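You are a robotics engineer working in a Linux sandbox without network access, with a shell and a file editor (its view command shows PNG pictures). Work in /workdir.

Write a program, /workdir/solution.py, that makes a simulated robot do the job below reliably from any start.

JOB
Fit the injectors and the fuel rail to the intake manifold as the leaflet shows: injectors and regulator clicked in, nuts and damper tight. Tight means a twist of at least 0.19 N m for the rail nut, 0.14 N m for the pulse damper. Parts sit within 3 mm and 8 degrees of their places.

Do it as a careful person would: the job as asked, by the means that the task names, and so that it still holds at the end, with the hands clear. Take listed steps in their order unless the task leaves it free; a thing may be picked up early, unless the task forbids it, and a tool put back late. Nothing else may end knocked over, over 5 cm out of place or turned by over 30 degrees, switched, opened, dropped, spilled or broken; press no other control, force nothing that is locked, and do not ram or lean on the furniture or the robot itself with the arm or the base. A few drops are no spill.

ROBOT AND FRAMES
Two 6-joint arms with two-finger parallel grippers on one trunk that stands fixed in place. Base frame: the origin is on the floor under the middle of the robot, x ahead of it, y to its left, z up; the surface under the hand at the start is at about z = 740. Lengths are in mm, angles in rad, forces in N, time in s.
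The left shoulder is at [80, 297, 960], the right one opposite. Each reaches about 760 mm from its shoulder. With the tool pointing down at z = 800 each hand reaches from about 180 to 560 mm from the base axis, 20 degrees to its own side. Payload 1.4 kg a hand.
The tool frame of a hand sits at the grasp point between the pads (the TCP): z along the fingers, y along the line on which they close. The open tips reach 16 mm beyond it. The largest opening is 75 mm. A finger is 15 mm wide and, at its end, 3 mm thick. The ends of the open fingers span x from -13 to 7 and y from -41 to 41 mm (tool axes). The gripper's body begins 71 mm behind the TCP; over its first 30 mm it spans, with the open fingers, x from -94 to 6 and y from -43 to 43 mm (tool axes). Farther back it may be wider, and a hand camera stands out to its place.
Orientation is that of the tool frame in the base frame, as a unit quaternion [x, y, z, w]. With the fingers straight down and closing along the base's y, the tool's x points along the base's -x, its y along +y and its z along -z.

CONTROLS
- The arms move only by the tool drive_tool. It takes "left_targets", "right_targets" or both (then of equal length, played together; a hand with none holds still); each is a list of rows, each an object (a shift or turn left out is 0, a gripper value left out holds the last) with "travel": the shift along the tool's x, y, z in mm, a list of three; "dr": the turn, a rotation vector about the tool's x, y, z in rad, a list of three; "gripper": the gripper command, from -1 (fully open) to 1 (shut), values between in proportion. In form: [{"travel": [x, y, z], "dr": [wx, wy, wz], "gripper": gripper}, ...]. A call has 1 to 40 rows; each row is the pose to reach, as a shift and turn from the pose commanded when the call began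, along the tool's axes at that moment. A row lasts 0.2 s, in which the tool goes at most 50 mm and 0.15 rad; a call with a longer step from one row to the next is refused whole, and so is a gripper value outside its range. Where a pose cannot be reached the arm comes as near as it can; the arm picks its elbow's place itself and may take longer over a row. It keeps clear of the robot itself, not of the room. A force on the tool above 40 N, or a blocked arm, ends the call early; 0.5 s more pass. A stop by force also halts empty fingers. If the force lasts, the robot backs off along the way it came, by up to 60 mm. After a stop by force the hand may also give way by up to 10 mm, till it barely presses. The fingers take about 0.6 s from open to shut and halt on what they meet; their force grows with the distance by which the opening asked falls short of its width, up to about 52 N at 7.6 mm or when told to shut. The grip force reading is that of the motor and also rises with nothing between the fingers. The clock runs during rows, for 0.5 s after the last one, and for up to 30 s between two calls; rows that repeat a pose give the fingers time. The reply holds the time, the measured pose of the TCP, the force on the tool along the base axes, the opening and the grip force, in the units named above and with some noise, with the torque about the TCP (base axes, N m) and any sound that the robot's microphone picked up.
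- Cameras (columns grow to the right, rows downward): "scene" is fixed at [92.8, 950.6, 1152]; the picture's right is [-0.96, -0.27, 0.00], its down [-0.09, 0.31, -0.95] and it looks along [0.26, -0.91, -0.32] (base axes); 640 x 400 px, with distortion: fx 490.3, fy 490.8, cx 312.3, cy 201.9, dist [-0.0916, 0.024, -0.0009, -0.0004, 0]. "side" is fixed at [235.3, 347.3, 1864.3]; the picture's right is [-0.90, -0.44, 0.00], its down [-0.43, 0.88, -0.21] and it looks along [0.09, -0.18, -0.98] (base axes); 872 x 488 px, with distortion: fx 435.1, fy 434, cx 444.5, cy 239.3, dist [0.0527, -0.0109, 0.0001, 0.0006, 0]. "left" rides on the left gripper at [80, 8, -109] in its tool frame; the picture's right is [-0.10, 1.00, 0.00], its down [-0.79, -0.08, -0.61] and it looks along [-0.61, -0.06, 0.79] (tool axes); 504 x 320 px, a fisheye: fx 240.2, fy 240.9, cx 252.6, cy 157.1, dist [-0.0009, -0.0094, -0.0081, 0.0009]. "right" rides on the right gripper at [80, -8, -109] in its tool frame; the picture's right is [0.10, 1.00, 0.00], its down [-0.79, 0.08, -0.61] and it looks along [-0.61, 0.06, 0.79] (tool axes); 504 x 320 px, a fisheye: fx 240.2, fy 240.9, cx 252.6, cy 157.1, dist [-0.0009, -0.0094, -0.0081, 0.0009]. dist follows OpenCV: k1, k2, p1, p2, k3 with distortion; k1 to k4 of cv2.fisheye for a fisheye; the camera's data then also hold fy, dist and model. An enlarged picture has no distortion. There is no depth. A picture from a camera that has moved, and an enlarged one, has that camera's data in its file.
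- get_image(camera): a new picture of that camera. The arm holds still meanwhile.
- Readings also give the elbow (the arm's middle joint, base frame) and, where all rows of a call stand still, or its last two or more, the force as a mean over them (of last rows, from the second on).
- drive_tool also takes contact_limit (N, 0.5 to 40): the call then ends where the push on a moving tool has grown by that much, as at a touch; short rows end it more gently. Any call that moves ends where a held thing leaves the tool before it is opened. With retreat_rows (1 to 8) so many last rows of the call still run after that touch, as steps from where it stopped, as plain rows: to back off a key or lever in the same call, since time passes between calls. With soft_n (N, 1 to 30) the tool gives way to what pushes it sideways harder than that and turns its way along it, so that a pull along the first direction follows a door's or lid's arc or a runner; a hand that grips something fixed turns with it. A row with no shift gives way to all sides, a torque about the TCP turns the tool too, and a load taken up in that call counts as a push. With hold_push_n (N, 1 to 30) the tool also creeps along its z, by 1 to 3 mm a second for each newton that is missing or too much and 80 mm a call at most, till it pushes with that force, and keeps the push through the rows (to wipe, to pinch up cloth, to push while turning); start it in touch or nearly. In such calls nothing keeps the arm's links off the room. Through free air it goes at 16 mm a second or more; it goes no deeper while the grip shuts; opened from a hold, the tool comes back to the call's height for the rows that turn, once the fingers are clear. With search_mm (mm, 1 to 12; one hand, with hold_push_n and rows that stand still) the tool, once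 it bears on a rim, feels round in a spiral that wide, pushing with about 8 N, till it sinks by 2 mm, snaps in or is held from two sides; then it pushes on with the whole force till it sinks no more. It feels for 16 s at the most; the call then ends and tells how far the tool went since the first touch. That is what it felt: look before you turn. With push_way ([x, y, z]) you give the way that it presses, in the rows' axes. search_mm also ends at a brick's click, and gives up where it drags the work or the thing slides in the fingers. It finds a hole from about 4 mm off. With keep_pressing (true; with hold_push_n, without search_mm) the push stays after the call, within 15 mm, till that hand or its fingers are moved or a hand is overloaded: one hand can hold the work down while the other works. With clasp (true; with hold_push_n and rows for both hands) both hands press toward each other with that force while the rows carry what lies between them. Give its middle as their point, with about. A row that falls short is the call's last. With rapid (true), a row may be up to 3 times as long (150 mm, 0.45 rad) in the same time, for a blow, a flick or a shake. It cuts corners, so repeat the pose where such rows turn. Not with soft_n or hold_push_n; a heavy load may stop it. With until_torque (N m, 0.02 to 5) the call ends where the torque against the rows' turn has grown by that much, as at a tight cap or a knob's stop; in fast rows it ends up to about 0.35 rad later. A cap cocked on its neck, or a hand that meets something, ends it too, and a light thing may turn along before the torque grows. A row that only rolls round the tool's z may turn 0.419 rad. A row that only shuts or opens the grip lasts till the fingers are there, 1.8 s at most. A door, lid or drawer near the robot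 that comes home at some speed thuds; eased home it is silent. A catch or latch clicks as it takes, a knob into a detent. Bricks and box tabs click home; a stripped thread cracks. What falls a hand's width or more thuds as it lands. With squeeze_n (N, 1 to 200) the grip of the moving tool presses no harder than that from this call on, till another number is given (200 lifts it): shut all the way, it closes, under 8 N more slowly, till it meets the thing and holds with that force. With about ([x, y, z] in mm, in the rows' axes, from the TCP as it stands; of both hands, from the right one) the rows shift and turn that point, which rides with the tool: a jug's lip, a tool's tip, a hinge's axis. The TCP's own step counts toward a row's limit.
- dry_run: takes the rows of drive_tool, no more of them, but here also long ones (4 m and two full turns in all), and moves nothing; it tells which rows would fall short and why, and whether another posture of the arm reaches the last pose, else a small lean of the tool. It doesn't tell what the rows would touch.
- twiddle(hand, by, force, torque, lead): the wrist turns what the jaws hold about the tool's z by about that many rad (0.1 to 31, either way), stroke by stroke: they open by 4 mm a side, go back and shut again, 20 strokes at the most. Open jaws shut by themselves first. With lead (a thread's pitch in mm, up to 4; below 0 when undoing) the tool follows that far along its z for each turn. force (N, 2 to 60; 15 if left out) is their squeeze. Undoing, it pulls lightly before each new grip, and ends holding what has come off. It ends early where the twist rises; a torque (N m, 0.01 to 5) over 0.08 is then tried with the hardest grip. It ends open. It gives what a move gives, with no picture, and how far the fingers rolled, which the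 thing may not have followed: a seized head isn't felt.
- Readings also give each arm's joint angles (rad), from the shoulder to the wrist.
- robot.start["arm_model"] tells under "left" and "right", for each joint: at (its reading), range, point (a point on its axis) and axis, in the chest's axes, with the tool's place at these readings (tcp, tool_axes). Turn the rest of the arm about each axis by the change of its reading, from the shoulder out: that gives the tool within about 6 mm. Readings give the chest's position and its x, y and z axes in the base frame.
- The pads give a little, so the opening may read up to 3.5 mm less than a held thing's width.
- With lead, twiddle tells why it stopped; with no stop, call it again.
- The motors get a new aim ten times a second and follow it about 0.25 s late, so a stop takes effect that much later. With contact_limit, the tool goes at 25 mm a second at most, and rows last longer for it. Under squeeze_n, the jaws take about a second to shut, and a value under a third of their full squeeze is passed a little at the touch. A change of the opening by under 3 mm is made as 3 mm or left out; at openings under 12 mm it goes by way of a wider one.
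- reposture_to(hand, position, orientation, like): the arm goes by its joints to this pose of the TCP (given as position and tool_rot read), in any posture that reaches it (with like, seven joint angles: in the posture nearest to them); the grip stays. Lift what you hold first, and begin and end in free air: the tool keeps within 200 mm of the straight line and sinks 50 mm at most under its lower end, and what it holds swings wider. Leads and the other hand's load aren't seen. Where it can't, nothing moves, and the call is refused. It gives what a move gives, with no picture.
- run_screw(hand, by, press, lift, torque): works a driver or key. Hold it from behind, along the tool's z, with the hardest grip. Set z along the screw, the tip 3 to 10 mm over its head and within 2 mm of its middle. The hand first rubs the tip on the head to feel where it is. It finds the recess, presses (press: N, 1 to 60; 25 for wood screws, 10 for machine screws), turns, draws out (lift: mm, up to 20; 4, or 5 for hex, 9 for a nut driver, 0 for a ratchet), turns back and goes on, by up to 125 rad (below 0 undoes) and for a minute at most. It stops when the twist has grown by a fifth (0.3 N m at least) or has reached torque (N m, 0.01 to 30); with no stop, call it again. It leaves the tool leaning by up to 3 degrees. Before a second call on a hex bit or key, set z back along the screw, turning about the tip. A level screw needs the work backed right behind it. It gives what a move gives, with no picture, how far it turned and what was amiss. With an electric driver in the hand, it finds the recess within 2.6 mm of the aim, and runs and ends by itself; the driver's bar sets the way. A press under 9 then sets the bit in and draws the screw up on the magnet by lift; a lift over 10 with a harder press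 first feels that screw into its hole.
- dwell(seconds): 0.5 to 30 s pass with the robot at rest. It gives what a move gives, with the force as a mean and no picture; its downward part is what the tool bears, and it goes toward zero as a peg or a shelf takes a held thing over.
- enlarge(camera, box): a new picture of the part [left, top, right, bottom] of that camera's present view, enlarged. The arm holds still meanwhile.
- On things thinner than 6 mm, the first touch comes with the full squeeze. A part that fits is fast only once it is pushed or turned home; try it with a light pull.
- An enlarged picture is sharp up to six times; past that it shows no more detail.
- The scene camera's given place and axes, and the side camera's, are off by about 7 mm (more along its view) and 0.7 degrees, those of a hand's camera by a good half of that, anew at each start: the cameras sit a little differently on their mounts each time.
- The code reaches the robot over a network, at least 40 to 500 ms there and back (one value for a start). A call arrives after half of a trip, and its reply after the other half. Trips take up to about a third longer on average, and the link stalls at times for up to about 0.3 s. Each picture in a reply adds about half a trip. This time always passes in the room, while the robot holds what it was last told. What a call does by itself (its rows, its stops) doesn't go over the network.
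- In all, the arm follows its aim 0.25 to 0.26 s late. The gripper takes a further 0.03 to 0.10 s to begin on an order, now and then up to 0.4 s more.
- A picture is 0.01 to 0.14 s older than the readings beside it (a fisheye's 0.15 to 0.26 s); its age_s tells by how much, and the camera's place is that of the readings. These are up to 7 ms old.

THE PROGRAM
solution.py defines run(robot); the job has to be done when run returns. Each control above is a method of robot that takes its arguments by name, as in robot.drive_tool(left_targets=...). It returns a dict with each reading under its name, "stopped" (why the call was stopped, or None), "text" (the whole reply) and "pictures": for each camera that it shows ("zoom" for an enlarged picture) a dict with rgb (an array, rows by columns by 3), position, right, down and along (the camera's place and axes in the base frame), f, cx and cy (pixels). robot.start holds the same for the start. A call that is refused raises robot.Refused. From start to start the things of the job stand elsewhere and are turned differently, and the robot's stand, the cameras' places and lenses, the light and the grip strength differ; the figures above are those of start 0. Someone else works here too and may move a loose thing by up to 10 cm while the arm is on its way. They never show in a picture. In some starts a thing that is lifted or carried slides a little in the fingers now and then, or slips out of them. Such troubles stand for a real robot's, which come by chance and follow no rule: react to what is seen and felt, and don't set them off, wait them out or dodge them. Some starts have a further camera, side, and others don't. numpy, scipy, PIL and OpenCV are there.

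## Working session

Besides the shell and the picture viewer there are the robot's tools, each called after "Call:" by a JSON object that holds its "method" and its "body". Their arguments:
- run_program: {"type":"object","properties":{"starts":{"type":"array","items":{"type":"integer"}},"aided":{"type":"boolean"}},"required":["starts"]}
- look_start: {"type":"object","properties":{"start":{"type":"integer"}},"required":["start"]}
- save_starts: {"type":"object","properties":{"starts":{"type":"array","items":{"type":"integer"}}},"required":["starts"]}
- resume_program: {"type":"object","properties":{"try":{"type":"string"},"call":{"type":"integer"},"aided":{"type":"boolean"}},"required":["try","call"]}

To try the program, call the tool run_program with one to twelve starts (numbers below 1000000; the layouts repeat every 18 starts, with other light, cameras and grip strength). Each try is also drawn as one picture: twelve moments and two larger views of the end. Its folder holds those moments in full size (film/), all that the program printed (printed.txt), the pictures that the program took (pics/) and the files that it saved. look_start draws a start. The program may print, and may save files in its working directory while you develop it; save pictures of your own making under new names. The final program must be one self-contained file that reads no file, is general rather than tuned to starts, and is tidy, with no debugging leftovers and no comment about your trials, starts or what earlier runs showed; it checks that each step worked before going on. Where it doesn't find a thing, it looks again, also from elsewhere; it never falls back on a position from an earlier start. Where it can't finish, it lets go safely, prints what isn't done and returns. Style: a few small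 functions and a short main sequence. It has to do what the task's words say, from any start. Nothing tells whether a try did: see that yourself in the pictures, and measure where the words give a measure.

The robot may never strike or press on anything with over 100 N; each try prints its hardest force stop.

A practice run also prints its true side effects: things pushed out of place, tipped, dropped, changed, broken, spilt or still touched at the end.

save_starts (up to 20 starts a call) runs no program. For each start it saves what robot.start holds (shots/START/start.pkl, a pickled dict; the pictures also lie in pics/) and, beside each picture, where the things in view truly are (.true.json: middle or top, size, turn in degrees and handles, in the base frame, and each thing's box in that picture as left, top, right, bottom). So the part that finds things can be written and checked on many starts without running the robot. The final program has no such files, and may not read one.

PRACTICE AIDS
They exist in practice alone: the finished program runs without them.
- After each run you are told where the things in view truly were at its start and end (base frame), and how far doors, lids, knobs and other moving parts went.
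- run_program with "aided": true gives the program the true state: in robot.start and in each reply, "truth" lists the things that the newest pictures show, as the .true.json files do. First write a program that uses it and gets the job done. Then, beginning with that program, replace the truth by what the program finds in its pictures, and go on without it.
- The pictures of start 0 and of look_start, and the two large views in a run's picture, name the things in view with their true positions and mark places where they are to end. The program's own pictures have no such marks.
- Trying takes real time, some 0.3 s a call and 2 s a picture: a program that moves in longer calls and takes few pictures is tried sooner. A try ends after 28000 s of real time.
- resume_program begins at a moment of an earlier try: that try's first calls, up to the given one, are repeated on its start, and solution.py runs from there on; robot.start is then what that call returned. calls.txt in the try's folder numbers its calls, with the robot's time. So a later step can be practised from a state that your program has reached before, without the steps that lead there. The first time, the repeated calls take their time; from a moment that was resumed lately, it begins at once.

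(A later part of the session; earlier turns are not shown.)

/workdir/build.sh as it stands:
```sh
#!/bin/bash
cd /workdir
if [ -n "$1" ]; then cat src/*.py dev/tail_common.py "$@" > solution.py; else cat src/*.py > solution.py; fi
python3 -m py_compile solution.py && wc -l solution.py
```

View /tmp/a.png

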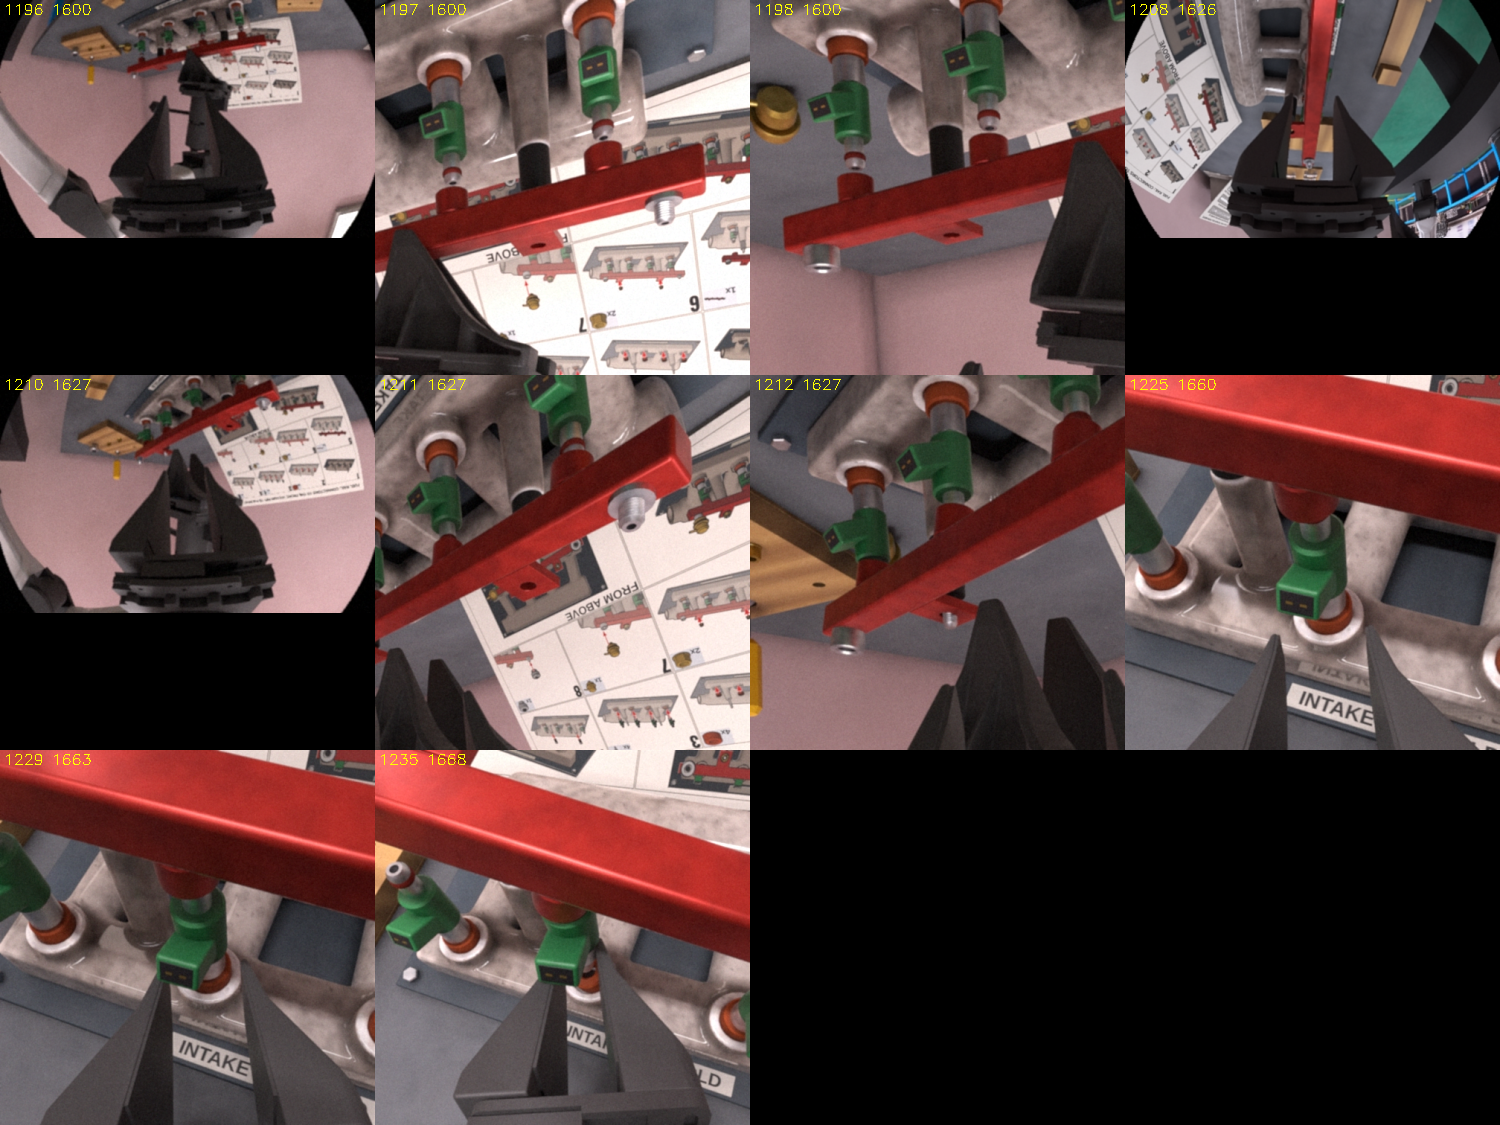

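```bash
cd /workdir; grep -h -o "heard:[^']*" runs/06[0-6]*/log.txt | sort | uniq -c | sort -rn | head -12; echo; for r in runs/064_start9[0-6] runs/064_start99; do grep -B1 "seated" $r/log.txt | grep -B1 -E "true \[[0-9.]+, [-0-9.]+, 81[5-9]" | grep measure | sed -E 's/.*\] (\[[^]]*\]) (z\[[^]]*\]).*/\1 \2/' | tr '\n' ' '; echo; done; echo; sed -n 52,78p runs/066_start92/log.txt | cut -c1-200; grep -n "pop" runs/06[0-6]*/log.txt | cut -c1-200 | head -20
```

```text
     81 heard: snap
      8 heard: pop
      3 heard: thud
      1 heard: thud, thud
      1 heard: pop, pop

[-0.2 44.  36.5] z[ 0. -0.  1.] [  0.1 -44.3  36. ] z[ 0.01 -0.    1.  ] [   0.3 -133.    36.2] z[-0.    0.01  1.  ] [ -0.4 132.1  36.3] z[0. 0. 1.] 
[  -0.5 -132.7   36.6] z[0.01 0.01 1.  ] [ -0.6 132.1  36.4] z[ 0.01 -0.    1.  ] [-1.7 43.6 36.9] z[0.02 0.01 1.  ] [  0.1 -44.7  36.2] z[-0.    0.01  1.  ] 
[ -0.1 131.8  36.3] z[0. 0. 1.] [-0.2 43.4 36.5] z[0.   0.01 1.  ] [  -0.2 -132.7   36.5] z[0.   0.01 1.  ] [ -0.6 -44.1  36.3] z[0. 0. 1.] 
[   0.4 -133.1   36.6] z[-0.01  0.02  1.  ] [-0.4 43.3 36.4] z[0.   0.01 1.  ] [ -0.9 -44.5  36.2] z[0.01 0.01 1.  ] [ -0.7 132.7  36.2] z[ 0.01 -0.01  1.  ] 
[  -0.8 -132.2   36.5] z[0.01 0.   1.  ] [ -0.8 -43.7  36.7] z[ 0.01 -0.01  1.  ] [-0.  43.3 36.3] z[-0.    0.01  1.  ] [ -0.5 132.1  36.4] z[0. 0. 1.] 
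[  -0.3 -132.9   36.4] z[0.   0.01 1.  ] [ -0.4 -44.4  36.3] z[-0.    0.01  1.  ] [-0.4 43.2 36.3] z[0.   0.01 1.  ] [  1.  133.1  36.8] z[-0.02 -0.02  1.  ] 
[   0.  -133.5   36.3] z[0.   0.02 1.  ] [ -0.2 -44.6  36.2] z[-0.    0.01  1.  ] [ 0.  42.7 36.2] z[-0.    0.02  1.  ] [ -0.8 132.9  36.2] z[ 0.02 -0.01  1.  ] 
[  0.8 132.5  36.3] z[-0.01 -0.01  1.  ] [  -1.  -132.4   36.7] z[0.02 0.01 1.  ] [ -0.2 -44.4  36.2] z[0.   0.01 1.  ] [-0.8 44.1 36.3] z[0.01 0.   1.  ] 

[2017   468] TROUBLE the rail does not go into its seat  <enter <insert <fit_part <fit_next <persist
[2025   476] recovered None
[2025   476] PUT_AWAY right
[2028   484]     push3  r F [-4.7 -2.6  2. ] gap 19.8 load [ -48.9 -107.6   41.3] z[-1.    0.01  0.01] x[-0.01 -0.01 -1.  ]
[2033   493] grip left injector h74 t0.60 [ 0. 44. 36.] z[0. 0. 1.] x[ 1.   -0.02  0.  ]
[2037   495]   look left injector 0.57 moved [-0.5  0.2  0.2] [-0.8 44.1 36.2] z[0.01 0.   1.  ] x[ 1.   -0.01 -0.01]
[2042   497]   look left injector 0.59 moved [0.2 0.2 0.4] [-0.5 44.  36.7] z[0.   0.01 1.  ] x[ 1.   -0.02 -0.  ]
[2048   499]     gripped l F [-1.3 -0.1  0.5] gap 9.8 [  0.6  44.6 111.8]
[2049   500]    !! drive_tool None {} ['heard: pop']
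[2051   501]   hold left 0.57 [-1.   0.8 -1.5  0.2  0.  -0.5] gap 9.8
[2060   508]   measure 0.58 1.1s l[0.3 0.8 0.1] r[ 0.  -0.7  1.4] hold[ 0.  -0.6 -0.4 -0.2  0.4 -0.7] [ 0.4 44.3 65.7] z[0.01 0.   1.  ] x[ 1.   -0.02 -0.01]
[2071   517]   measure 0.59 1.1s l[-0.1 -1.2 -0.2] r[-0.  -0.2 -0.1] hold[ 0.2 -0.   0.3 -0.  -0.5 -0.5] [-1.7 43.4 56.8] z[-0.01 -0.    1.  ] x[ 1.   -0.01  0.01]
[2082   525]   measure 0.59 1.0s l[0.3 0.5 0. ] r[-0.2 -0.  -0.2] hold[-0.   0.1 -0.1  0.1 -0.1 -0.5] [-1.8 45.2 55.7] z[ 0. -0.  1.] x[ 1.   -0.01 -0.  ]
[2093   534]   measure 0.58 1.2s l[-0.4  0.1 -0.2] r[ 0.   0.2 -0.1] hold[ 0.1 -0.2 -0.  -0.2 -0.1 -0.6] [-0.6 44.3 56.5] z[0. 0. 1.] x[ 1.   -0.01 -0.  ]
[2095   541]     push4  l F [-3.2  1.5  5.1] gap 9.8 load [ 2.5 42.7 35.7] z[-0.01  0.01  1.  ] x[ 1.   -0.01  0.01]
[2096   543]     press6 l F [-2.5  0.6  6.3] gap 9.8 load [ 2.9 42.7 35.6] z[-0.02  0.01  1.  ] x[ 1.   -0.01  0.02]
[2097   544]     push3  l F [-1.2 -0.1  4.6] gap 9.8 load [ 3.2 42.9 36.1] z[-0.02  0.01  1.  ] x[ 1.   -0.01  0.02]
[2098   545]    !! drive_tool None {} ['heard: snap']
[2098   545]     press23 l F [-8.5  1.9  4. ] gap 9.8 load [-0.2 44.6 34.6] z[-0.    0.01  1.  ] x[ 1.   -0.01  0.  ]
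[2109   552]   measure 0.63 1.1s l[ 0.1 -0.6  0.5] r[-0.3 -0.   1.1] [-0.7 43.7 36.5] z[0.01 0.   1.  ] x[ 1.   -0.04 -0.01]
[2109   552]   seated True true [566.0, 94.0, 816.0] -92.0 0
[2109   552] FITTED injector 3176s cpu 132s mem 234M
[2110   554] grip right rail h18 t1.50 [ -48.1 -107.3   42.6] z[-1.    0.01  0.  ] x[-0.   -0.01 -1.  ]
[2116   558]   look right rail 0.67 moved [ 5.  -5.3 -5.9] [ -42.9 -112.7   36.2] z[-1.    0.01  0.02] x[-0.02  0.01 -1.  ]
[2122   560]   look right rail 0.76 moved [-1.4  0.6  0.8] [ -43.5 -111.8   35.6] z[-1.    0.    0.08] x[-0.08 -0.01 -1.  ]
[2126   562]     gripped r F [-3.8 -1.4  3.8] gap 19.8 [ -67.8 -129.8   38.2]
[2130   564]   hold right 0.54 [ 1.   1.4 -0.1  0.2 -0.1 -0.7] gap 19.8
runs/060_start76/log.txt:441:[2213  2481]    !! drive_tool None {} ['heard: pop']
runs/060_start81/log.txt:264:[1140  1310]    !! drive_tool None {} ['heard: pop']
runs/060_start81/log.txt:314:[1335  1497]    !! drive_tool None {} ['heard: pop']
runs/060_start81/log.txt:438:[1992  2194]    !! drive_tool stopped in row 9 (left hand): the arm was blocked; the commanded pose is now the measured one {} ['heard: pop', 'stops so far: 2', 'stopped i
runs/060_start81/log.txt:613:[2786  3343]    !! drive_tool None {} ['heard: pop', 'stops so far: 2']
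runs/063_start81/log.txt:9:[1334   719]    !! drive_tool None {} ['heard: pop']
runs/066_start92/log.txt:15:[1636   140]    !! drive_tool None {} ['heard: pop']
runs/066_start92/log.txt:41:[1911   379]    !! drive_tool None {} ['heard: pop, pop']
runs/066_start92/log.txt:60:[2049   500]    !! drive_tool None {} ['heard: pop']
```

```bash
cd /workdir; cat dev/tail_common.py; cat res2.sh; cat dev/one.py dev/full.py; ls runs/064_start90/st | tr '\n' ' '; for r in runs/064_start9[0-6] runs/064_start99; do echo $r; grep -B8 "FITTED rail" $r/log.txt | cut -c1-190; done
```

```text
# ================================================================ DEV ONLY
import pickle, time, traceback, base64, os
np.set_printoptions(suppress=True, precision=2, linewidth=190)
LOG = open("log.txt", "a")
T0 = time.time()
DEG = np.array([1, 1, 1, 57.3, 57.3, 57.3])
cv2.setNumThreads(1)
try:
    import ctypes,re as _re
        _l=ctypes.CDLL(_p)
        for _n in ('openblas_set_num_threads','scipy_openblas_set_num_threads64_','scipy_openblas_set_num_threads','openblas_set_num_threads64_'):
            if hasattr(_l,_n): getattr(_l,_n)(1)
except Exception: pass
import resource
def usage(): return f'cpu {time.process_time():.0f}s mem {resource.getrusage(resource.RUSAGE_SELF).ru_maxrss//1024}M'
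class Counted:
    n = 0
    def __init__(self, robot): self.robot, self.start, self.Refused, self.t, self.truth, self.pics = robot, robot.start, robot.Refused, 0, robot.start.get('truth'), 0
    def __getattr__(self, name):
        def call(**k):
            Counted.n += 1
            r = getattr(self.robot, name)(**k)
            self.t = r.get('time_s', self.t); self.last = r
            if r.get('truth'): self.truth = r['truth']
            txt = r.get('text', '')
            if r.get('stopped') or 'sound' in txt or 'heard' in txt or 'click' in txt or 'thud' in txt or 'crack' in txt:
                log('   !!', name, r.get('stopped'), {a: b for a, b in r.items() if a.startswith('sound')}, [l for l in txt.split('\n') if not l.startswith(('left', 'right', 'chest', 'time'))][:4])
            return r
        return call
def log(*a):
    print(f"[{Counted.n:4d} {time.time()-T0:5.0f}]", *a, file=LOG, flush=True)
def truth(reply, name):
    return [t for t in (reply.get("truth") or []) if t["name"] == name]
KINDS = {k.name: k for k in list(globals().values()) if isinstance(k, Kind)}
def save(bench, tag, where='st'):
    arms = [{k: v for k, v in a.__dict__.items() if k not in ('robot', 'things', 'other', 'load', 'reply', 'whole')} for a in bench.arms]
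    lens = [{k: v for k, v in a.whole.__dict__.items() if k in ('model', 'dist', 'focal', 'centre', 'size')} for a in bench.arms]
    things = [dict({k: v for k, v in t.__dict__.items() if k not in ('shape',)}, kind=t.kind.name, arm=t.arm and t.arm.side) for t in bench.things]
    os.makedirs(where, exist_ok=True)
    pickle.dump((Counted.n, arms, lens, things), open(f'{where}/{Counted.n:04d}_{tag}.pkl', 'wb'))
def restore(robot, blob):
    n, arms, lens, things = pickle.loads(blob); Counted.n = n
    b = Bench.__new__(Bench); b.things, b.lost, b.arms, b.last_seen, b.views = [], [], [], {}, []
    for d, l in zip(arms, lens):
        a = Arm.__new__(Arm); a.__dict__.update(d); a.robot, a.things, a.load = robot, b.things, None; a.mishaps=d.get('mishaps',[]);a.sounds=d.get('sounds',[]);a.shut=d.get('shut',False)
        if len(a.error)>18: a.wander=a.error[18:];a.error=a.error[:18];a.doubt=a.doubt[:18,:18]
        a.whole = View.__new__(View); a.whole.__dict__.update(l); b.arms.append(a)
    b.arms[0].other, b.arms[1].other = b.arms[::-1]
    for d in things:
        t = Thing(KINDS[d['kind']], d['rest']); t.__dict__.update(d, kind=t.kind, arm=d['arm'] and b.arms[d['arm'] == 'right'])
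        if t.arm: t.arm.load = t
        if t.seat is None and t.fitted: t.seat=t.rest
        b.things.append(t)
    b.manifold = b.things[0]
    if robot: [a.note(robot.start) for a in b.arms]
    return b
def draw(view, items, col=(0, 255, 255), step=1.0):
    im = view.rgb[..., ::-1].copy()
    for shape, T, screens in items:
        o = Outline(view, shape, inverse(view.at) @ T, screens, step)
        for x, y in o.origin.round().astype(int): im[y, x] = col
    return im
def snap(view, tag, things=None):
    os.makedirs('ov', exist_ok=True)
    ts = view.arm.things if things is None else things
    im = draw(view, [(t.shape, t.at, screens_for(view, t)) for t in ts] + [(view.hand[0][0], view.at @ view.hand[0][1], [])], step=1.0 if view.model != 'fisheye' else 3)
    cv2.imwrite(f'ov/{Counted.n:04d}_{tag.replace(" ", "_")}.jpg', im, [cv2.IMWRITE_JPEG_QUALITY, 92])
def rel(bench, at):
    d = inverse(bench.manifold.at) @ at
    return f'{d[:3,3].round(1)} z{d[:3,2].round(2)} x{d[:3,0].round(2)}'
def traced(name, after, before=None):
    f = globals()[name]
    def g(*a, **k):
        if before: before(*a, **k)
        try: r = f(*a, **k)
        except Trouble as e:
            if name in ('look', 'check_hold'): after(None, *a, **k)
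            raise
        after(r, *a, **k); return r
    globals()[name] = g
#!/bin/bash
# res2.sh tail state1 state2 ...   (several states, told apart by the robot's time)
cd /workdir; tail=$1; shift
python3 - "$@" > /tmp/blob.py <<'P'
import base64,sys,glob,os
print('BLOBS={')
for g in sys.argv[1:]:
    f=sorted(glob.glob(g))[-1];n=int(os.path.basename(f)[:4]);run=f.split('/st/')[0]
    t=[float(l.split()[1]) for l in open(run+'/calls.txt') if l.split()[0]==str(n)][0]
    print(f'{t}:{base64.b64encode(open(f,"rb").read())!r},');print(run,n,t,file=sys.stderr)
print('}')
P
./build.sh /tmp/blob.py dev/trace.py $tail
def body(b):
    try: persist(b,fit_next)
    except Trouble as t: log('GAVE UP',t);print('GAVE UP',t)
    log('LEFT',[s.kind.name for s in steps_left(b)])
def body(b):
    try:
        if 'BLOB' not in globals(): persist(b,get_bearings);persist(b,survey)
        work(b)
    except Trouble as t: log('GAVE UP',t);print('GAVE UP',t)
    clear_hands(b);log('LEFT',[s.kind.name for s in steps_left(b)])
0138_survey.pkl 0245_lined.pkl 0259_seal.pkl 0354_lined.pkl 0369_seal.pkl 0454_lined.pkl 0468_seal.pkl 0514_lined.pkl 0528_seal.pkl 0597_lined.pkl 0612_injector.pkl 0721_lined.pkl 0736_injector.pkl 0824_lined.pkl 0840_injector.pkl 0903_lined.pkl 0918_injector.pkl 0958_lined.pkl 0972_spacer.pkl 1012_lined.pkl 1026_spacer.pkl 1106_lined.pkl 1120_rail.pkl 1165_lined.pkl 1259_nut.pkl 1347_lined.pkl 1448_nut.pkl 1518_lined.pkl 1533_regulator.pkl 1575_lined.pkl 1640_damper.pkl 1642_end.pkl runs/064_start90
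[1065  1231]   measure 0.54 2.6s l[-0.3 -0.3  0.2] r[-0.2 -0.  -0. ] hold[ 0.1 -0.4 -0.5 -0.1 -0.1  0. ] [ -1.9  -1.  123. ] z[ 0. -0.  1.] x[ 1. -0. -0.]
[1076  1240]   measure 0.54 1.4s l[-0.6 -0.9 -0.2] r[0.1 0.2 0.2] hold[ 0.3  0.4  0.4  0.  -0.5  0.1] [ -1.2  -0.5 121.3] z[ 0. -0.  1.] x[ 1. -0. -0.]
[1087  1249]   measure 0.53 1.6s l[-0.3 -0.3  0.5] r[-0.1 -0.1  0.1] hold[ 0.4  0.4  0.1  0.1 -0.6  0. ] [  0.3  -0.6 123.7] z[-0. -0.  1.] x[ 1.   -0.01  0.  ]
[1097  1262]   measure 0.42 6.7s l[0.4 0.9 0.1] r[-0.   0.  -0.1] hold[ 0.3 -0.4 -0.3 -0.2 -0.6 -0. ] [ -0.8  -0.3 122.6] z[ 0. -0.  1.] x[ 1. -0. -0.]
[1105  1276]   measure 0.43 5.9s l[ 0.5 -0.   0.4] r[-0.   0.   0.1] hold[ 0.2  0.1 -0.2  0.1 -0.5 -0. ] [  0.4  -0.9 123.6] z[-0. -0.  1.] x[ 1. -0.  0.]
[1108  1286]     push3  l F [ 0.7 -0.5  4. ] gap 19.9 load [ -0.5   0.6 102.4] z[ 0. -0.  1.] x[ 1.  0. -0.]
[1120  1296]   measure 0.60 2.0s l[-0.6 -1.2 -1.6] r[-0.6  0.2  0. ] [  0.7  -0.3 102.4] z[-0.04 -0.    1.  ] x[1.   0.   0.04]
[1120  1297]   seated True true [439.0, 0.0, 867.0] -90.0 3
[1120  1297] FITTED rail 1851s cpu 233s mem 367M
runs/064_start91
[1095  1254]   measure 0.60 1.9s r[-0.2  0.1  0.1] l[-0.  -0.  -0.1] hold[-0.   0.  -0.1  0.  -0.   0. ] [ -0.    1.  124.4] z[-0.  0.  1.] x[1. 0. 0.]
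[1106  1263]   measure 0.58 2.3s r[ 0.1 -0.6 -0.4] l[-0.  -0.2  0. ] hold[-0.1  0.3 -0.1  0.1  0.   0. ] [ -1.3   0.8 122.3] z[0. 0. 1.] x[ 1. -0. -0.]
[1117  1274]   measure 0.59 3.8s r[ 0.4 -0.  -0.2] l[-0.2 -0.1  0. ] hold[ 0.   0.   0.1  0.1  0.  -0.1] [ -1.5   1.2 121.4] z[ 0. -0.  1.] x[ 1.   -0.01 -0.  ]
[1128  1284]   measure 0.57 2.6s r[-0.9  1.   0.8] l[-0.1 -0.  -0. ] hold[ 0.  -0.1 -0.1 -0.1 -0.  -0. ] [ -0.4   1.5 124.7] z[-0. -0.  1.] x[1. 0. 0.]
[1139  1293]   measure 0.58 2.2s r[ 0.3  0.2 -0.2] l[-0.  -0.1 -0. ] hold[ 0.  0.  0.  0. -0. -0.] [ -0.4   1.2 123.5] z[0. 0. 1.] x[ 1.  0. -0.]
[1142  1298]     push3  r F [2.7 1.1 4.4] gap 20.0 load [  1.   -0.2 100.9] z[-0. -0.  1.] x[ 1. -0.  0.]
[1153  1308]   measure 0.62 2.4s r[-0.9  1.  -1.1] l[ 0.1 -0.4 -0.9] [  0.5   0.1 101.7] z[-0.05  0.    1.  ] x[ 1.   -0.    0.05]
[1153  1308]   seated True true [539.0, -100.0, 867.0] -90.0 3
[1153  1308] FITTED rail 1798s cpu 202s mem 359M
runs/064_start92
runs/064_start93
[ 950  1109]   measure 0.45 8.4s r[ 0.3 -0.9 -0.3] l[ 0.3  1.2 -0.1] hold[ 0.1 -1.5 -1.4 -1.9 -0.   0.1] [  0.9  -1.6 137.5] z[-0.    0.04  1.  ] x[1.   0.01 0.  ]
[ 961  1126]   measure 0.50 9.1s r[-0.4  1.2 -1.1] l[-0.1 -0.1 -0.3] hold[-0.2 -0.1  0.9  0.1  0.7 -0.2] [  0.6   1.1 128.4] z[-0.01  0.    1.  ] x[ 1.   -0.    0.01]
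[ 972  1141]   measure 0.48 7.3s r[-0.2  0.1  1. ] l[-0.4 -0.1  0.1] hold[-0.2  0.2 -0.8 -0.   0.   0.2] [  1.1   0.3 123.3] z[0.01 0.   1.  ] x[ 1.    0.01 -0.01]
[ 983  1158]   measure 0.50 9.5s r[ 0.4 -1.1  0.1] l[-0.1 -0.1  0.2] hold[ 0.2  0.1  0.   0.1 -0.  -0.1] [  1.3  -0.6 122.1] z[0.01 0.01 1.  ] x[ 1.   -0.   -0.01]
[ 994  1172]   measure 0.47 6.8s r[ 0.2  0.  -0.2] l[ 0.1 -0.  -0. ] hold[-0.  -0.2  0.3 -0.1 -0.  -0. ] [  0.6  -0.1 122.5] z[0. 0. 1.] x[ 1. -0. -0.]
[ 997  1182]     push3  r F [0.6 1.6 1. ] gap 20.0 load [ -0.9  -0.7 102.8] z[-0.  0.  1.] x[1. 0. 0.]
[1008  1191]   measure 0.60 2.8s r[0.2 1.6 1.2] l[-0.6  0.5  0.1] [  0.7  -0.2 102. ] z[-0.03  0.    1.  ] x[ 1.   -0.    0.03]
[1008  1192]   seated True true [439.0, -99.0, 867.0] -90.0 3
[1008  1192] FITTED rail 1637s cpu 221s mem 356M
runs/064_start94
[ 930  1040]   look right rail 0.61 moved [-0.7  1.2  0.1] [-109.7   19.1   12.2] z[-0.01 -0.    1.  ] x[ 1.   -0.04  0.01]
[ 935  1042]     gripped r F [ 0.  -0.3  0.2] gap 19.7 [-109.1   36.7   36.2]
[ 939  1044]   hold right 0.65 [ 0.4 -0.6 -0.3  0.1  0.1 -0.3] gap 19.7
[ 949  1054]   measure 0.62 2.6s r[-0.7 -0.7 -1.4] l[-0.8  1.1 -0.4] hold[-0.4 -0.2  0.1  0.   0.4 -0. ] [ -0.7   0.7 134.5] z[ 0.01 -0.    1.  ] x[ 1.    0.01 -0.01]
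[ 960  1062]   measure 0.62 1.9s r[ 0.2 -1.1  0.8] l[-0.1 -0.1 -0.1] hold[ 0.   0.2 -0.8 -0.4  0.1 -0.2] [  0.3   0.7 123.1] z[ 0. -0.  1.] x[ 1. -0. -0.]
[ 963  1068]     push3  r F [-2.6 -2.3 -0.4] gap 20.0 load [ -1.1  -0.9 101.1] z[-0.01 -0.    1.  ] x[ 1.   -0.    0.01]
[ 974  1076]   measure 0.63 1.6s r[-0.8  2.6 -0.6] l[-0.4 -0.2 -1. ] [ -0.1   0.3 102.2] z[-0.03  0.    1.  ] x[1.   0.   0.03]
[ 974  1076]   seated True true [489.0, -50.0, 867.0] -90.0 3
[ 974  1076] FITTED rail 1351s cpu 185s mem 359M
runs/064_start95
[1048  1110]   look left rail 0.66 moved [ 2.4  2.2 -0.3] [ -8.  -40.2 293.9] z[-0.33  0.94  0.13] x[0.94 0.3  0.19]
[1050  1112]     gripped l F [1.4 1.1 0.9] gap 19.7 [-13.7 -14.6 278.8]
[1056  1116]   hold left 0.64 [-0.2 -1.  -1.1 -0.7  0.1 -0.1] gap 19.7
[1066  1126]   measure 0.63 1.8s l[0.7 0.8 0.1] r[-1.7  0.  -0.6] hold[-0.3  0.  -0.9  0.5  0.2  0. ] [  0.5  -0.3 140.2] z[ 0.01 -0.01  1.  ] x[ 1.   -0.   -0.01]
[1077  1135]   measure 0.65 2.3s l[ 0.2 -0.4 -1. ] r[ 0.1 -0.1 -0.1] hold[ 0.   0.1  0.1  0.1 -0.1 -0. ] [ -0.3   0.1 123.5] z[0. 0. 1.] x[ 1.  0. -0.]
[1080  1141]     push3  l F [ 0.4 -1.8  7.5] gap 20.2 load [ 0.8  1.5 99.8] z[ 0.   -0.01  1.  ] x[ 1. -0. -0.]
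[1093  1151]   measure 0.63 3.6s l[-1.3 -1.3  0.9] r[-2.2  0.3  0.3] [  0.5  -0.1 102.4] z[-0.03 -0.    1.  ] x[1.   0.   0.03]
[1093  1152]   seated True true [439.0, -1.0, 867.0] -90.0 3
[1093  1152] FITTED rail 1418s cpu 211s mem 352M
runs/064_start96
[1069  1244]   measure 0.57 2.3s r[ 0.6 -1.6  0.2] l[-0.5  0.3  1.2] hold[ 1.  -0.2 -1.1 -0.3 -1.5 -0.2] [  2.   -0.2 136.4] z[0.01 0.01 1.  ] x[ 1.    0.   -0.01]
[1079  1256]   measure 0.58 4.3s r[0.2 0.9 0.3] l[-0.1  0.3  0.1] hold[ 0.6  0.  -0.1  0.1 -0.9 -0.1] [  1.4   2.3 124.3] z[-0.  0.  1.] x[ 1. -0.  0.]
[1091  1269]   measure 0.57 3.4s r[-0.3  0.3 -0.6] l[ 0.3 -0.4 -0.4] hold[-0.  -0.1 -0.5 -0.3 -0.   0. ] [  0.9   0.6 122.1] z[-0.    0.01  1.  ] x[ 1. -0.  0.]
[1101  1279]   measure 0.53 2.5s r[ 0.3 -0.3  0.6] l[ 0.1  0.3 -0.3] hold[-0.1 -0.1 -0.5 -0.3  0.   0.1] [  1.1   0.6 124.2] z[-0.  0.  1.] x[ 1. -0.  0.]
[1113  1290]   measure 0.54 2.1s r[-0.1 -0.2 -0.9] l[-0.3 -0.1 -0.1] hold[-0.2 -0.2  0.9  0.2  0.5 -0.1] [  0.4   0.  122.3] z[0. 0. 1.] x[ 1. -0. -0.]
[1116  1298]     push3  r F [1.5 0.2 2.2] gap 20.0 load [ -0.6  -2.2 101.9] z[0.   0.01 1.  ] x[ 1.  0. -0.]
[1129  1313]   measure 0.56 3.0s r[-0.   2.  -0.6] l[-0.1  0.5 -0.2] [  0.4  -0.1 101.8] z[-0.05  0.    1.  ] x[ 1.   -0.    0.05]
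[1129  1314]   seated True true [489.0, -50.0, 867.0] -90.0 3
[1129  1314] FITTED rail 1771s cpu 245s mem 356M
runs/064_start99
[1046  1167]   measure 0.63 2.6s r[-0.3 -0.1  0.9] l[ 0. -0. -0.] hold[ 0.   0.2 -0.9 -0.4  0.1 -0. ] [  0.6   1.8 124.1] z[-0. -0.  1.] x[1. 0. 0.]
[1058  1177]   measure 0.63 2.7s r[-0.  -0.   0.1] l[ 0.  -0.   0.1] hold[ 0. -0. -0.  0.  0.  0.] [  0.2   1.8 123.8] z[-0. -0.  1.] x[ 1. -0.  0.]
[1069  1186]   measure 0.62 1.9s r[-0.2  1.1 -0. ] l[ 0.1  0.1 -0.1] hold[-0.1 -0.2  0.4  0.3 -0.1 -0. ] [ -0.    1.8 123.1] z[-0. -0.  1.] x[ 1. -0.  0.]
[1081  1196]   measure 0.62 2.6s r[-0.5 -0.2  0.2] l[-0. -0.  0.] hold[ 0.   0.2 -0.4 -0.3  0.1 -0. ] [  0.5   1.6 123.4] z[-0.01 -0.    1.  ] x[1.   0.   0.01]
[1092  1205]   measure 0.61 2.3s r[ 0.5  0.  -0.9] l[-0.1  0.  -0.1] hold[-0.1 -0.1  0.7  0.3 -0.1 -0. ] [  0.2   0.4 121.6] z[0. 0. 1.] x[ 1. -0. -0.]
[1095  1212]     push3  r F [ 0.2 -0.9  2.5] gap 20.0 load [  0.3   0.6 102.6] z[ 0.01 -0.    1.  ] x[ 1.    0.   -0.01]
[1108  1224]   measure 0.61 2.0s r[-0.4  1.3  0.5] l[-0.4 -0.6  0.2] [  0.6   0.5 102.3] z[-0.03  0.    1.  ] x[ 1.   -0.    0.03]
[1108  1224]   seated True true [489.0, -49.0, 867.0] -90.0 3
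[1108  1224] FITTED rail 1611s cpu 215s mem 359M
```

```bash
cd /workdir; sed -n '14,17p;40,43p' runs/066_start92/log.txt | cut -c1-200; echo; sed -n 432,450p runs/060_start76/log.txt | cut -c1-200; echo; sed -n '258,268p;308,318p' runs/060_start81/log.txt | cut -c1-200; echo; sed -n 1,20p runs/063_start81/log.txt | cut -c1-200; grep -l "pop" runs/*/log.txt | tr '\n' ' '; cat runs/066_start92/printed.txt; ls runs/066_start92
```

```text
[1635   138]   ease_on False true [592.0, 50.0, 882.0] -91.0 3
[1636   140]    !! drive_tool None {} ['heard: pop']
[1638   141]    !! drive_tool None {} ['heard: snap']
[1649   151]   measure 0.57 1.6s r[-1.4  0.6 -1.4] l[-0.3 -0.1  0.4] hold[ 0.3 -0.3 -0.1 -0.2 -0.  -0. ] [  0.1   1.6 137.5] z[0.01 0.02 1.  ] x[ 1.   -0.   -0.01]
[1910   377]   ease_on False true [592.0, 50.0, 882.0] -91.0 3
[1911   379]    !! drive_tool None {} ['heard: pop, pop']
[1913   381]    !! drive_tool None {} ['heard: snap']
[1924   391]   measure 0.61 1.6s r[-2.6  1.6 -0.6] l[-0.4  1.2  0.4] hold[ 0.3 -1.  -0.2  0.3  0.2  0.5] [  0.3   2.7 136.2] z[0.   0.01 1.  ] x[ 1.    0.01 -0.  ]

[2163  2416]     gripped l F [-0.4  1.7 -0.2] gap 26.6 [-149.5  110.3  215.1]
[2168  2419]   hold left 0.66 [-0.5 -0.1 -0.2 -0.2  1.6 -0.1] gap 26.6
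[2178  2431]   measure 0.43 5.6s l[ 0.4  2.4 -1.3] r[-1.8 -3.9  1.3] hold[ 2.6  0.6 -2.8 -0.5 -0.7 -2.2] [  -0.1 -162.3  150.1] z[0.02 0.02 1.  ] x[-0.05 -1.    0.02]
[2186  2443]   measure 0.43 6.3s l[0.5 0.7 0.3] r[-0.1  0.9  0.2] hold[ 0.2  0.  -0.1  0.1  0.2 -1.4] [   0.9 -164.   154.4] z[0.01 0.02 1.  ] x[-0.03 -1.    0.02]
[2195  2456]   measure 0.44 5.8s l[-0.1 -0.2  0.3] r[-0.4 -0.   0.5] hold[-0.2 -0.   0.   0.1  0.2  0.2] [   0.3 -159.2  151. ] z[-0.01  0.01  1.  ] x[-0.01 -1.    0.01]
[2206  2469]   measure 0.45 5.3s l[-0.1  0.1 -0.3] r[0.1 0.2 0.1] hold[-0.1 -0.1 -0.  -0.2  0.3  1.1] [  -0.9 -159.2  149.6] z[0. 0. 1.] x[ 0.01 -1.    0.  ]
[2208  2476]     push4  l F [-1.5  1.9  3.3] gap 26.2 load [   3.3 -165.8  134.1] z[-0.02  0.03  1.  ] x[ 0.01 -1.    0.03]
[2209  2478]     press9 l F [-5.   4.7  0.8] gap 26.2 load [   5.4 -166.6  133.9] z[-0.03  0.04  1.  ] x[ 0.   -1.    0.04]
[2210  2479]     push3  l F [ 1.3 -0.3  5. ] gap 26.2 load [   6.2 -167.8  133.6] z[-0.04  0.04  1.  ] x[ 0.01 -1.    0.04]
[2213  2481]    !! drive_tool None {} ['heard: pop']
[2222  2493]   measure 0.24 6.4s l[0. 0. 0.] r[0. 0. 0.] hold[-0.  0.  0. -0.  0.  0.] [   0.2 -157.3  153.5] z[ 0.   -0.01  1.  ] x[ 0.   -1.   -0.01]
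[2224  2497]   hold left 0.60 [-0.8 -0.1  0.5  0.5 -0.6  0.2] gap 26.2
[2231  2506]   measure 0.24 5.2s l[0. 0. 0.] r[0. 0. 0.] hold[ 0.  0.  0.  0. -0. -0.] [   0.2 -156.4  154.2] z[-0.  0.  1.] x[ 0.01 -1.    0.  ]
[2233  2509]   hold left 0.62 [-0.3 -0.1  0.2  0.2 -0.4  0.1] gap 26.2
[2240  2518]   measure 0.23 5.3s l[0. 0. 0.] r[0. 0. 0.] hold[-0. -0.  0.  0.  0.  0.] [   0.1 -156.1  154.5] z[-0.01  0.01  1.  ] x[ 0.01 -1.    0.01]
[2242  2522]   hold left 0.63 [-0.2 -0.   0.1  0.2 -0.3 -0. ] gap 26.2
[2243  2523] TROUBLE the regulator is not where it was  <sight_load <line_up <enter <insert <fit_part <fit_next <persist
[2251  2529] PUT_AWAY left
[2253  2535]     push3  l F [0.  1.2 4.6] gap 26.2 load [-175.6  153.5   26.4] z[0.5  0.87 0.05] x[ 0.38 -0.17 -0.91]

[1120  1294]   hold left 0.58 [ 0.1  0.5  0.7  0.3  0.  -0.2] gap 15.7
[1120  1294] grip right injector h74 t0.30 [-25.4  59.5 245.1] z[ 0.13 -0.87  0.47] x[-0.57 -0.45 -0.68]
[1124  1297]   look right injector 0.63 moved [ 0.4 -0.9  0.5] [-25.3  58.6 245.8] z[ 0.14 -0.87  0.47] x[-0.59 -0.45 -0.67]
[1129  1300]   look right injector 0.61 moved [ 0.  -0.7  0.4] [-24.6  57.4 245.3] z[ 0.12 -0.86  0.49] x[-0.57 -0.46 -0.68]
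[1132  1302]     gripped r F [-3.6 -1.4 -0.4] gap 9.8 [-15.   -6.4 281.8]
[1138  1306]   hold right 0.56 [-0.4 -1.3  0.1 -1.8  0.5 -1.2] gap 9.8
[1140  1310]    !! drive_tool None {} ['heard: pop']
[1149  1322]   measure 0.47 3.6s r[ 1.  -0.5 -3.5] l[ 0.9 -1.4  0.3] hold[-0.2 -0.8  1.9  1.  -0.4 -0.4] [ 0.1 42.4 62.2] z[ 0.   -0.02  1.  ] x[ 1.   -0.01 -0.  ]
[1160  1339]   measure 0.45 5.1s r[-0.8  0.2  1. ] l[ 0.3 -0.3  0.5] hold[ 0.3 -0.2 -0.5 -0.4 -0.2 -1.8] [ 0.4 43.4 60. ] z[-0.01  0.01  1.  ] x[ 1.   -0.03  0.01]
[1163  1351]     push4  r F [0.5 0.5 4. ] gap 9.8 load [ 1.  43.9 49.4] z[-0.01  0.01  1.  ] x[ 1.   -0.03  0.01]
[1164  1354]     press6 r F [-2.3 -2.1 -0.4] gap 9.8 load [-0.5 44.4 44.2] z[-0.01  0.01  1.  ] x[ 1.   -0.03  0.01]
[1313  1478] large rail 0.75 [-66.5 -14.4  -4.1] z[-0.16  0.09  0.98] x[ 0.78 -0.6   0.18]
[1313  1478] grip right rail h-18 t1.80 [-66.5 -14.4   0.9] z[-0.16  0.09  0.98] x[ 0.78 -0.6   0.18]
[1318  1481]   look right rail 0.67 moved [-15.8  -7.6  12. ] [-86.4 -17.1  16.5] z[-0.01 -0.13  0.99] x[ 0.81 -0.58 -0.07]
[1324  1484]   look right rail 0.64 moved [-0.1 -0.8 -1.3] [-86.5 -17.9  15.1] z[-0.01 -0.13  0.99] x[ 0.81 -0.58 -0.07]
[1330  1485]     gripped r F [-0.9 -1.  -0.2] gap 19.7 [-97.2 -36.6  36.4]
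[1334  1488]   hold right 0.64 [-0.  -0.1  1.5  0.9  0.  -0.3] gap 19.7
[1335  1497]    !! drive_tool None {} ['heard: pop']
[1346  1514]   measure 0.44 8.5s r[ 1.4 -2.2 -2.1] l[-0.3  0.7  0.1] hold[ 0.3  3.8  0.1 -0.6  0.1 -0.1] [  1.3   1.9 136.9] z[0.03 0.   1.  ] x[ 1.    0.02 -0.03]
[1357  1530]   measure 0.41 8.1s r[ 0.2  1.2 -0.7] l[-0.  -0.2 -0.4] hold[ 0.2  2.4  0.5 -0.1 -0.2  0. ] [  1.5   3.6 126. ] z[-0.01  0.01  1.  ] x[ 1.   -0.01  0.01]
[1369  1547]   measure 0.43 8.6s r[-0.5  0.5 -0.3] l[ 0.3 -0.5 -0.4] hold[-0.1  4.5  0.  -0.3 -0.1  0.1] [  1.1   5.2 126.5] z[-0.    0.01  1.  ] x[ 1.   -0.01  0.  ]
[1381  1563]   measure 0.44 7.4s r[-0.8  0.4  1.8] l[-0.4  0.3  0.2] hold[ 0.   1.8 -0.9  0.   0.1 -0.1] [  0.1   2.5 127.8] z[-0.01 -0.    1.  ] x[1.   0.01 0.01]

[1304   690] TROUBLE the rail is not where it was 
[1310   692] recovered None
[1310   692] LOOK_FOR rail [356.37 -13.3  763.95]
[1318   708] large rail 0.74 [-75.4  -8.5  18.2] z[-0.15 -0.06  0.99] x[-0.8   0.6  -0.08]
[1318   709] grip right rail h-18 t1.20 [-75.4  -8.5  19.4] z[-0.15 -0.06  0.99] x[-0.8   0.6  -0.08]
[1323   714]   look right rail 0.71 moved [ 1.4 -2.  -0.9] [-73.8 -10.5  18.6] z[-0.15 -0.06  0.99] x[-0.8   0.6  -0.08]
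[1328   716]   look right rail 0.72 moved [-0.9  0.6 -0.1] [-74.7 -10.   18.5] z[-0.16 -0.06  0.99] x[-0.8   0.6  -0.09]
[1333   718]     gripped r F [-1.2 -0.6 -0.2] gap 19.7 [-67.7   2.8  45.3]
[1334   719]    !! drive_tool None {} ['heard: pop']
[1337   721]   hold right 0.69 [-0.1  0.7 -0.   0.  -0.   0. ] gap 19.7
[1342   727]   hold right 0.65 [-0.2 -1.  -1.3  0.2 -0.1  0. ] gap 19.7
[1342   728] grip left rail h18 t0.90 [-150.4  100.5  202.9] z[ 0.02 -0.84  0.55] x[0.19 0.54 0.82]
[1347   731]   look left rail 0.63 moved [-0.2 -4.6  0.3] [-150.9   95.4  203. ] z[ 0.03 -0.83  0.56] x[0.19 0.55 0.81]
[1354   735]   look left rail 0.56 moved [-0.1  1.1 -0.4] [-151.    96.8  202.8] z[ 0.03 -0.84  0.55] x[0.19 0.54 0.82]
[1357   737]     gripped l F [-2.6  0.4  0.1] gap 19.7 [-167.4   78.   218.8]
[1363   741]   hold left 0.60 [ 0.   0.3 -0.5  0.2 -0.2 -0. ] gap 19.7
[1367   745]   hold left 0.52 [-0.   0.  -0.1  0.1 -0.1 -0.1] gap 19.7
[1367   745] grip right rail h-18 t1.80 [-57.7 118.4 265. ] z[-0.56 -0.55  0.62] x[0.37 0.5  0.78]
[1373   751]   look right rail 0.71 moved [0.  0.  0.6] [-58.  118.3 265.5] z[-0.55 -0.55  0.63] x[0.38 0.5  0.77]
[1380   755]   look right rail 0.73 moved [ 0.9 -0.7  0. ] [-57.1 117.8 265.6] z[-0.55 -0.55  0.63] x[0.39 0.5  0.78]
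runs/019_start0/log.txt runs/020_start0/log.txt runs/032_start3/log.txt runs/033_start3/log.txt runs/036_start6/log.txt runs/036_start9/log.txt runs/043_start22/log.txt runs/055_start70/log.txt runs/060_start76/log.txt runs/060_start81/log.txt runs/063_start81/log.txt runs/066_start92/log.txt Trouble: the rail does not go into its seat.
calls.txt
film
film.png
kv
log.txt
ov
pics
printed.txt
solution.py
st
```

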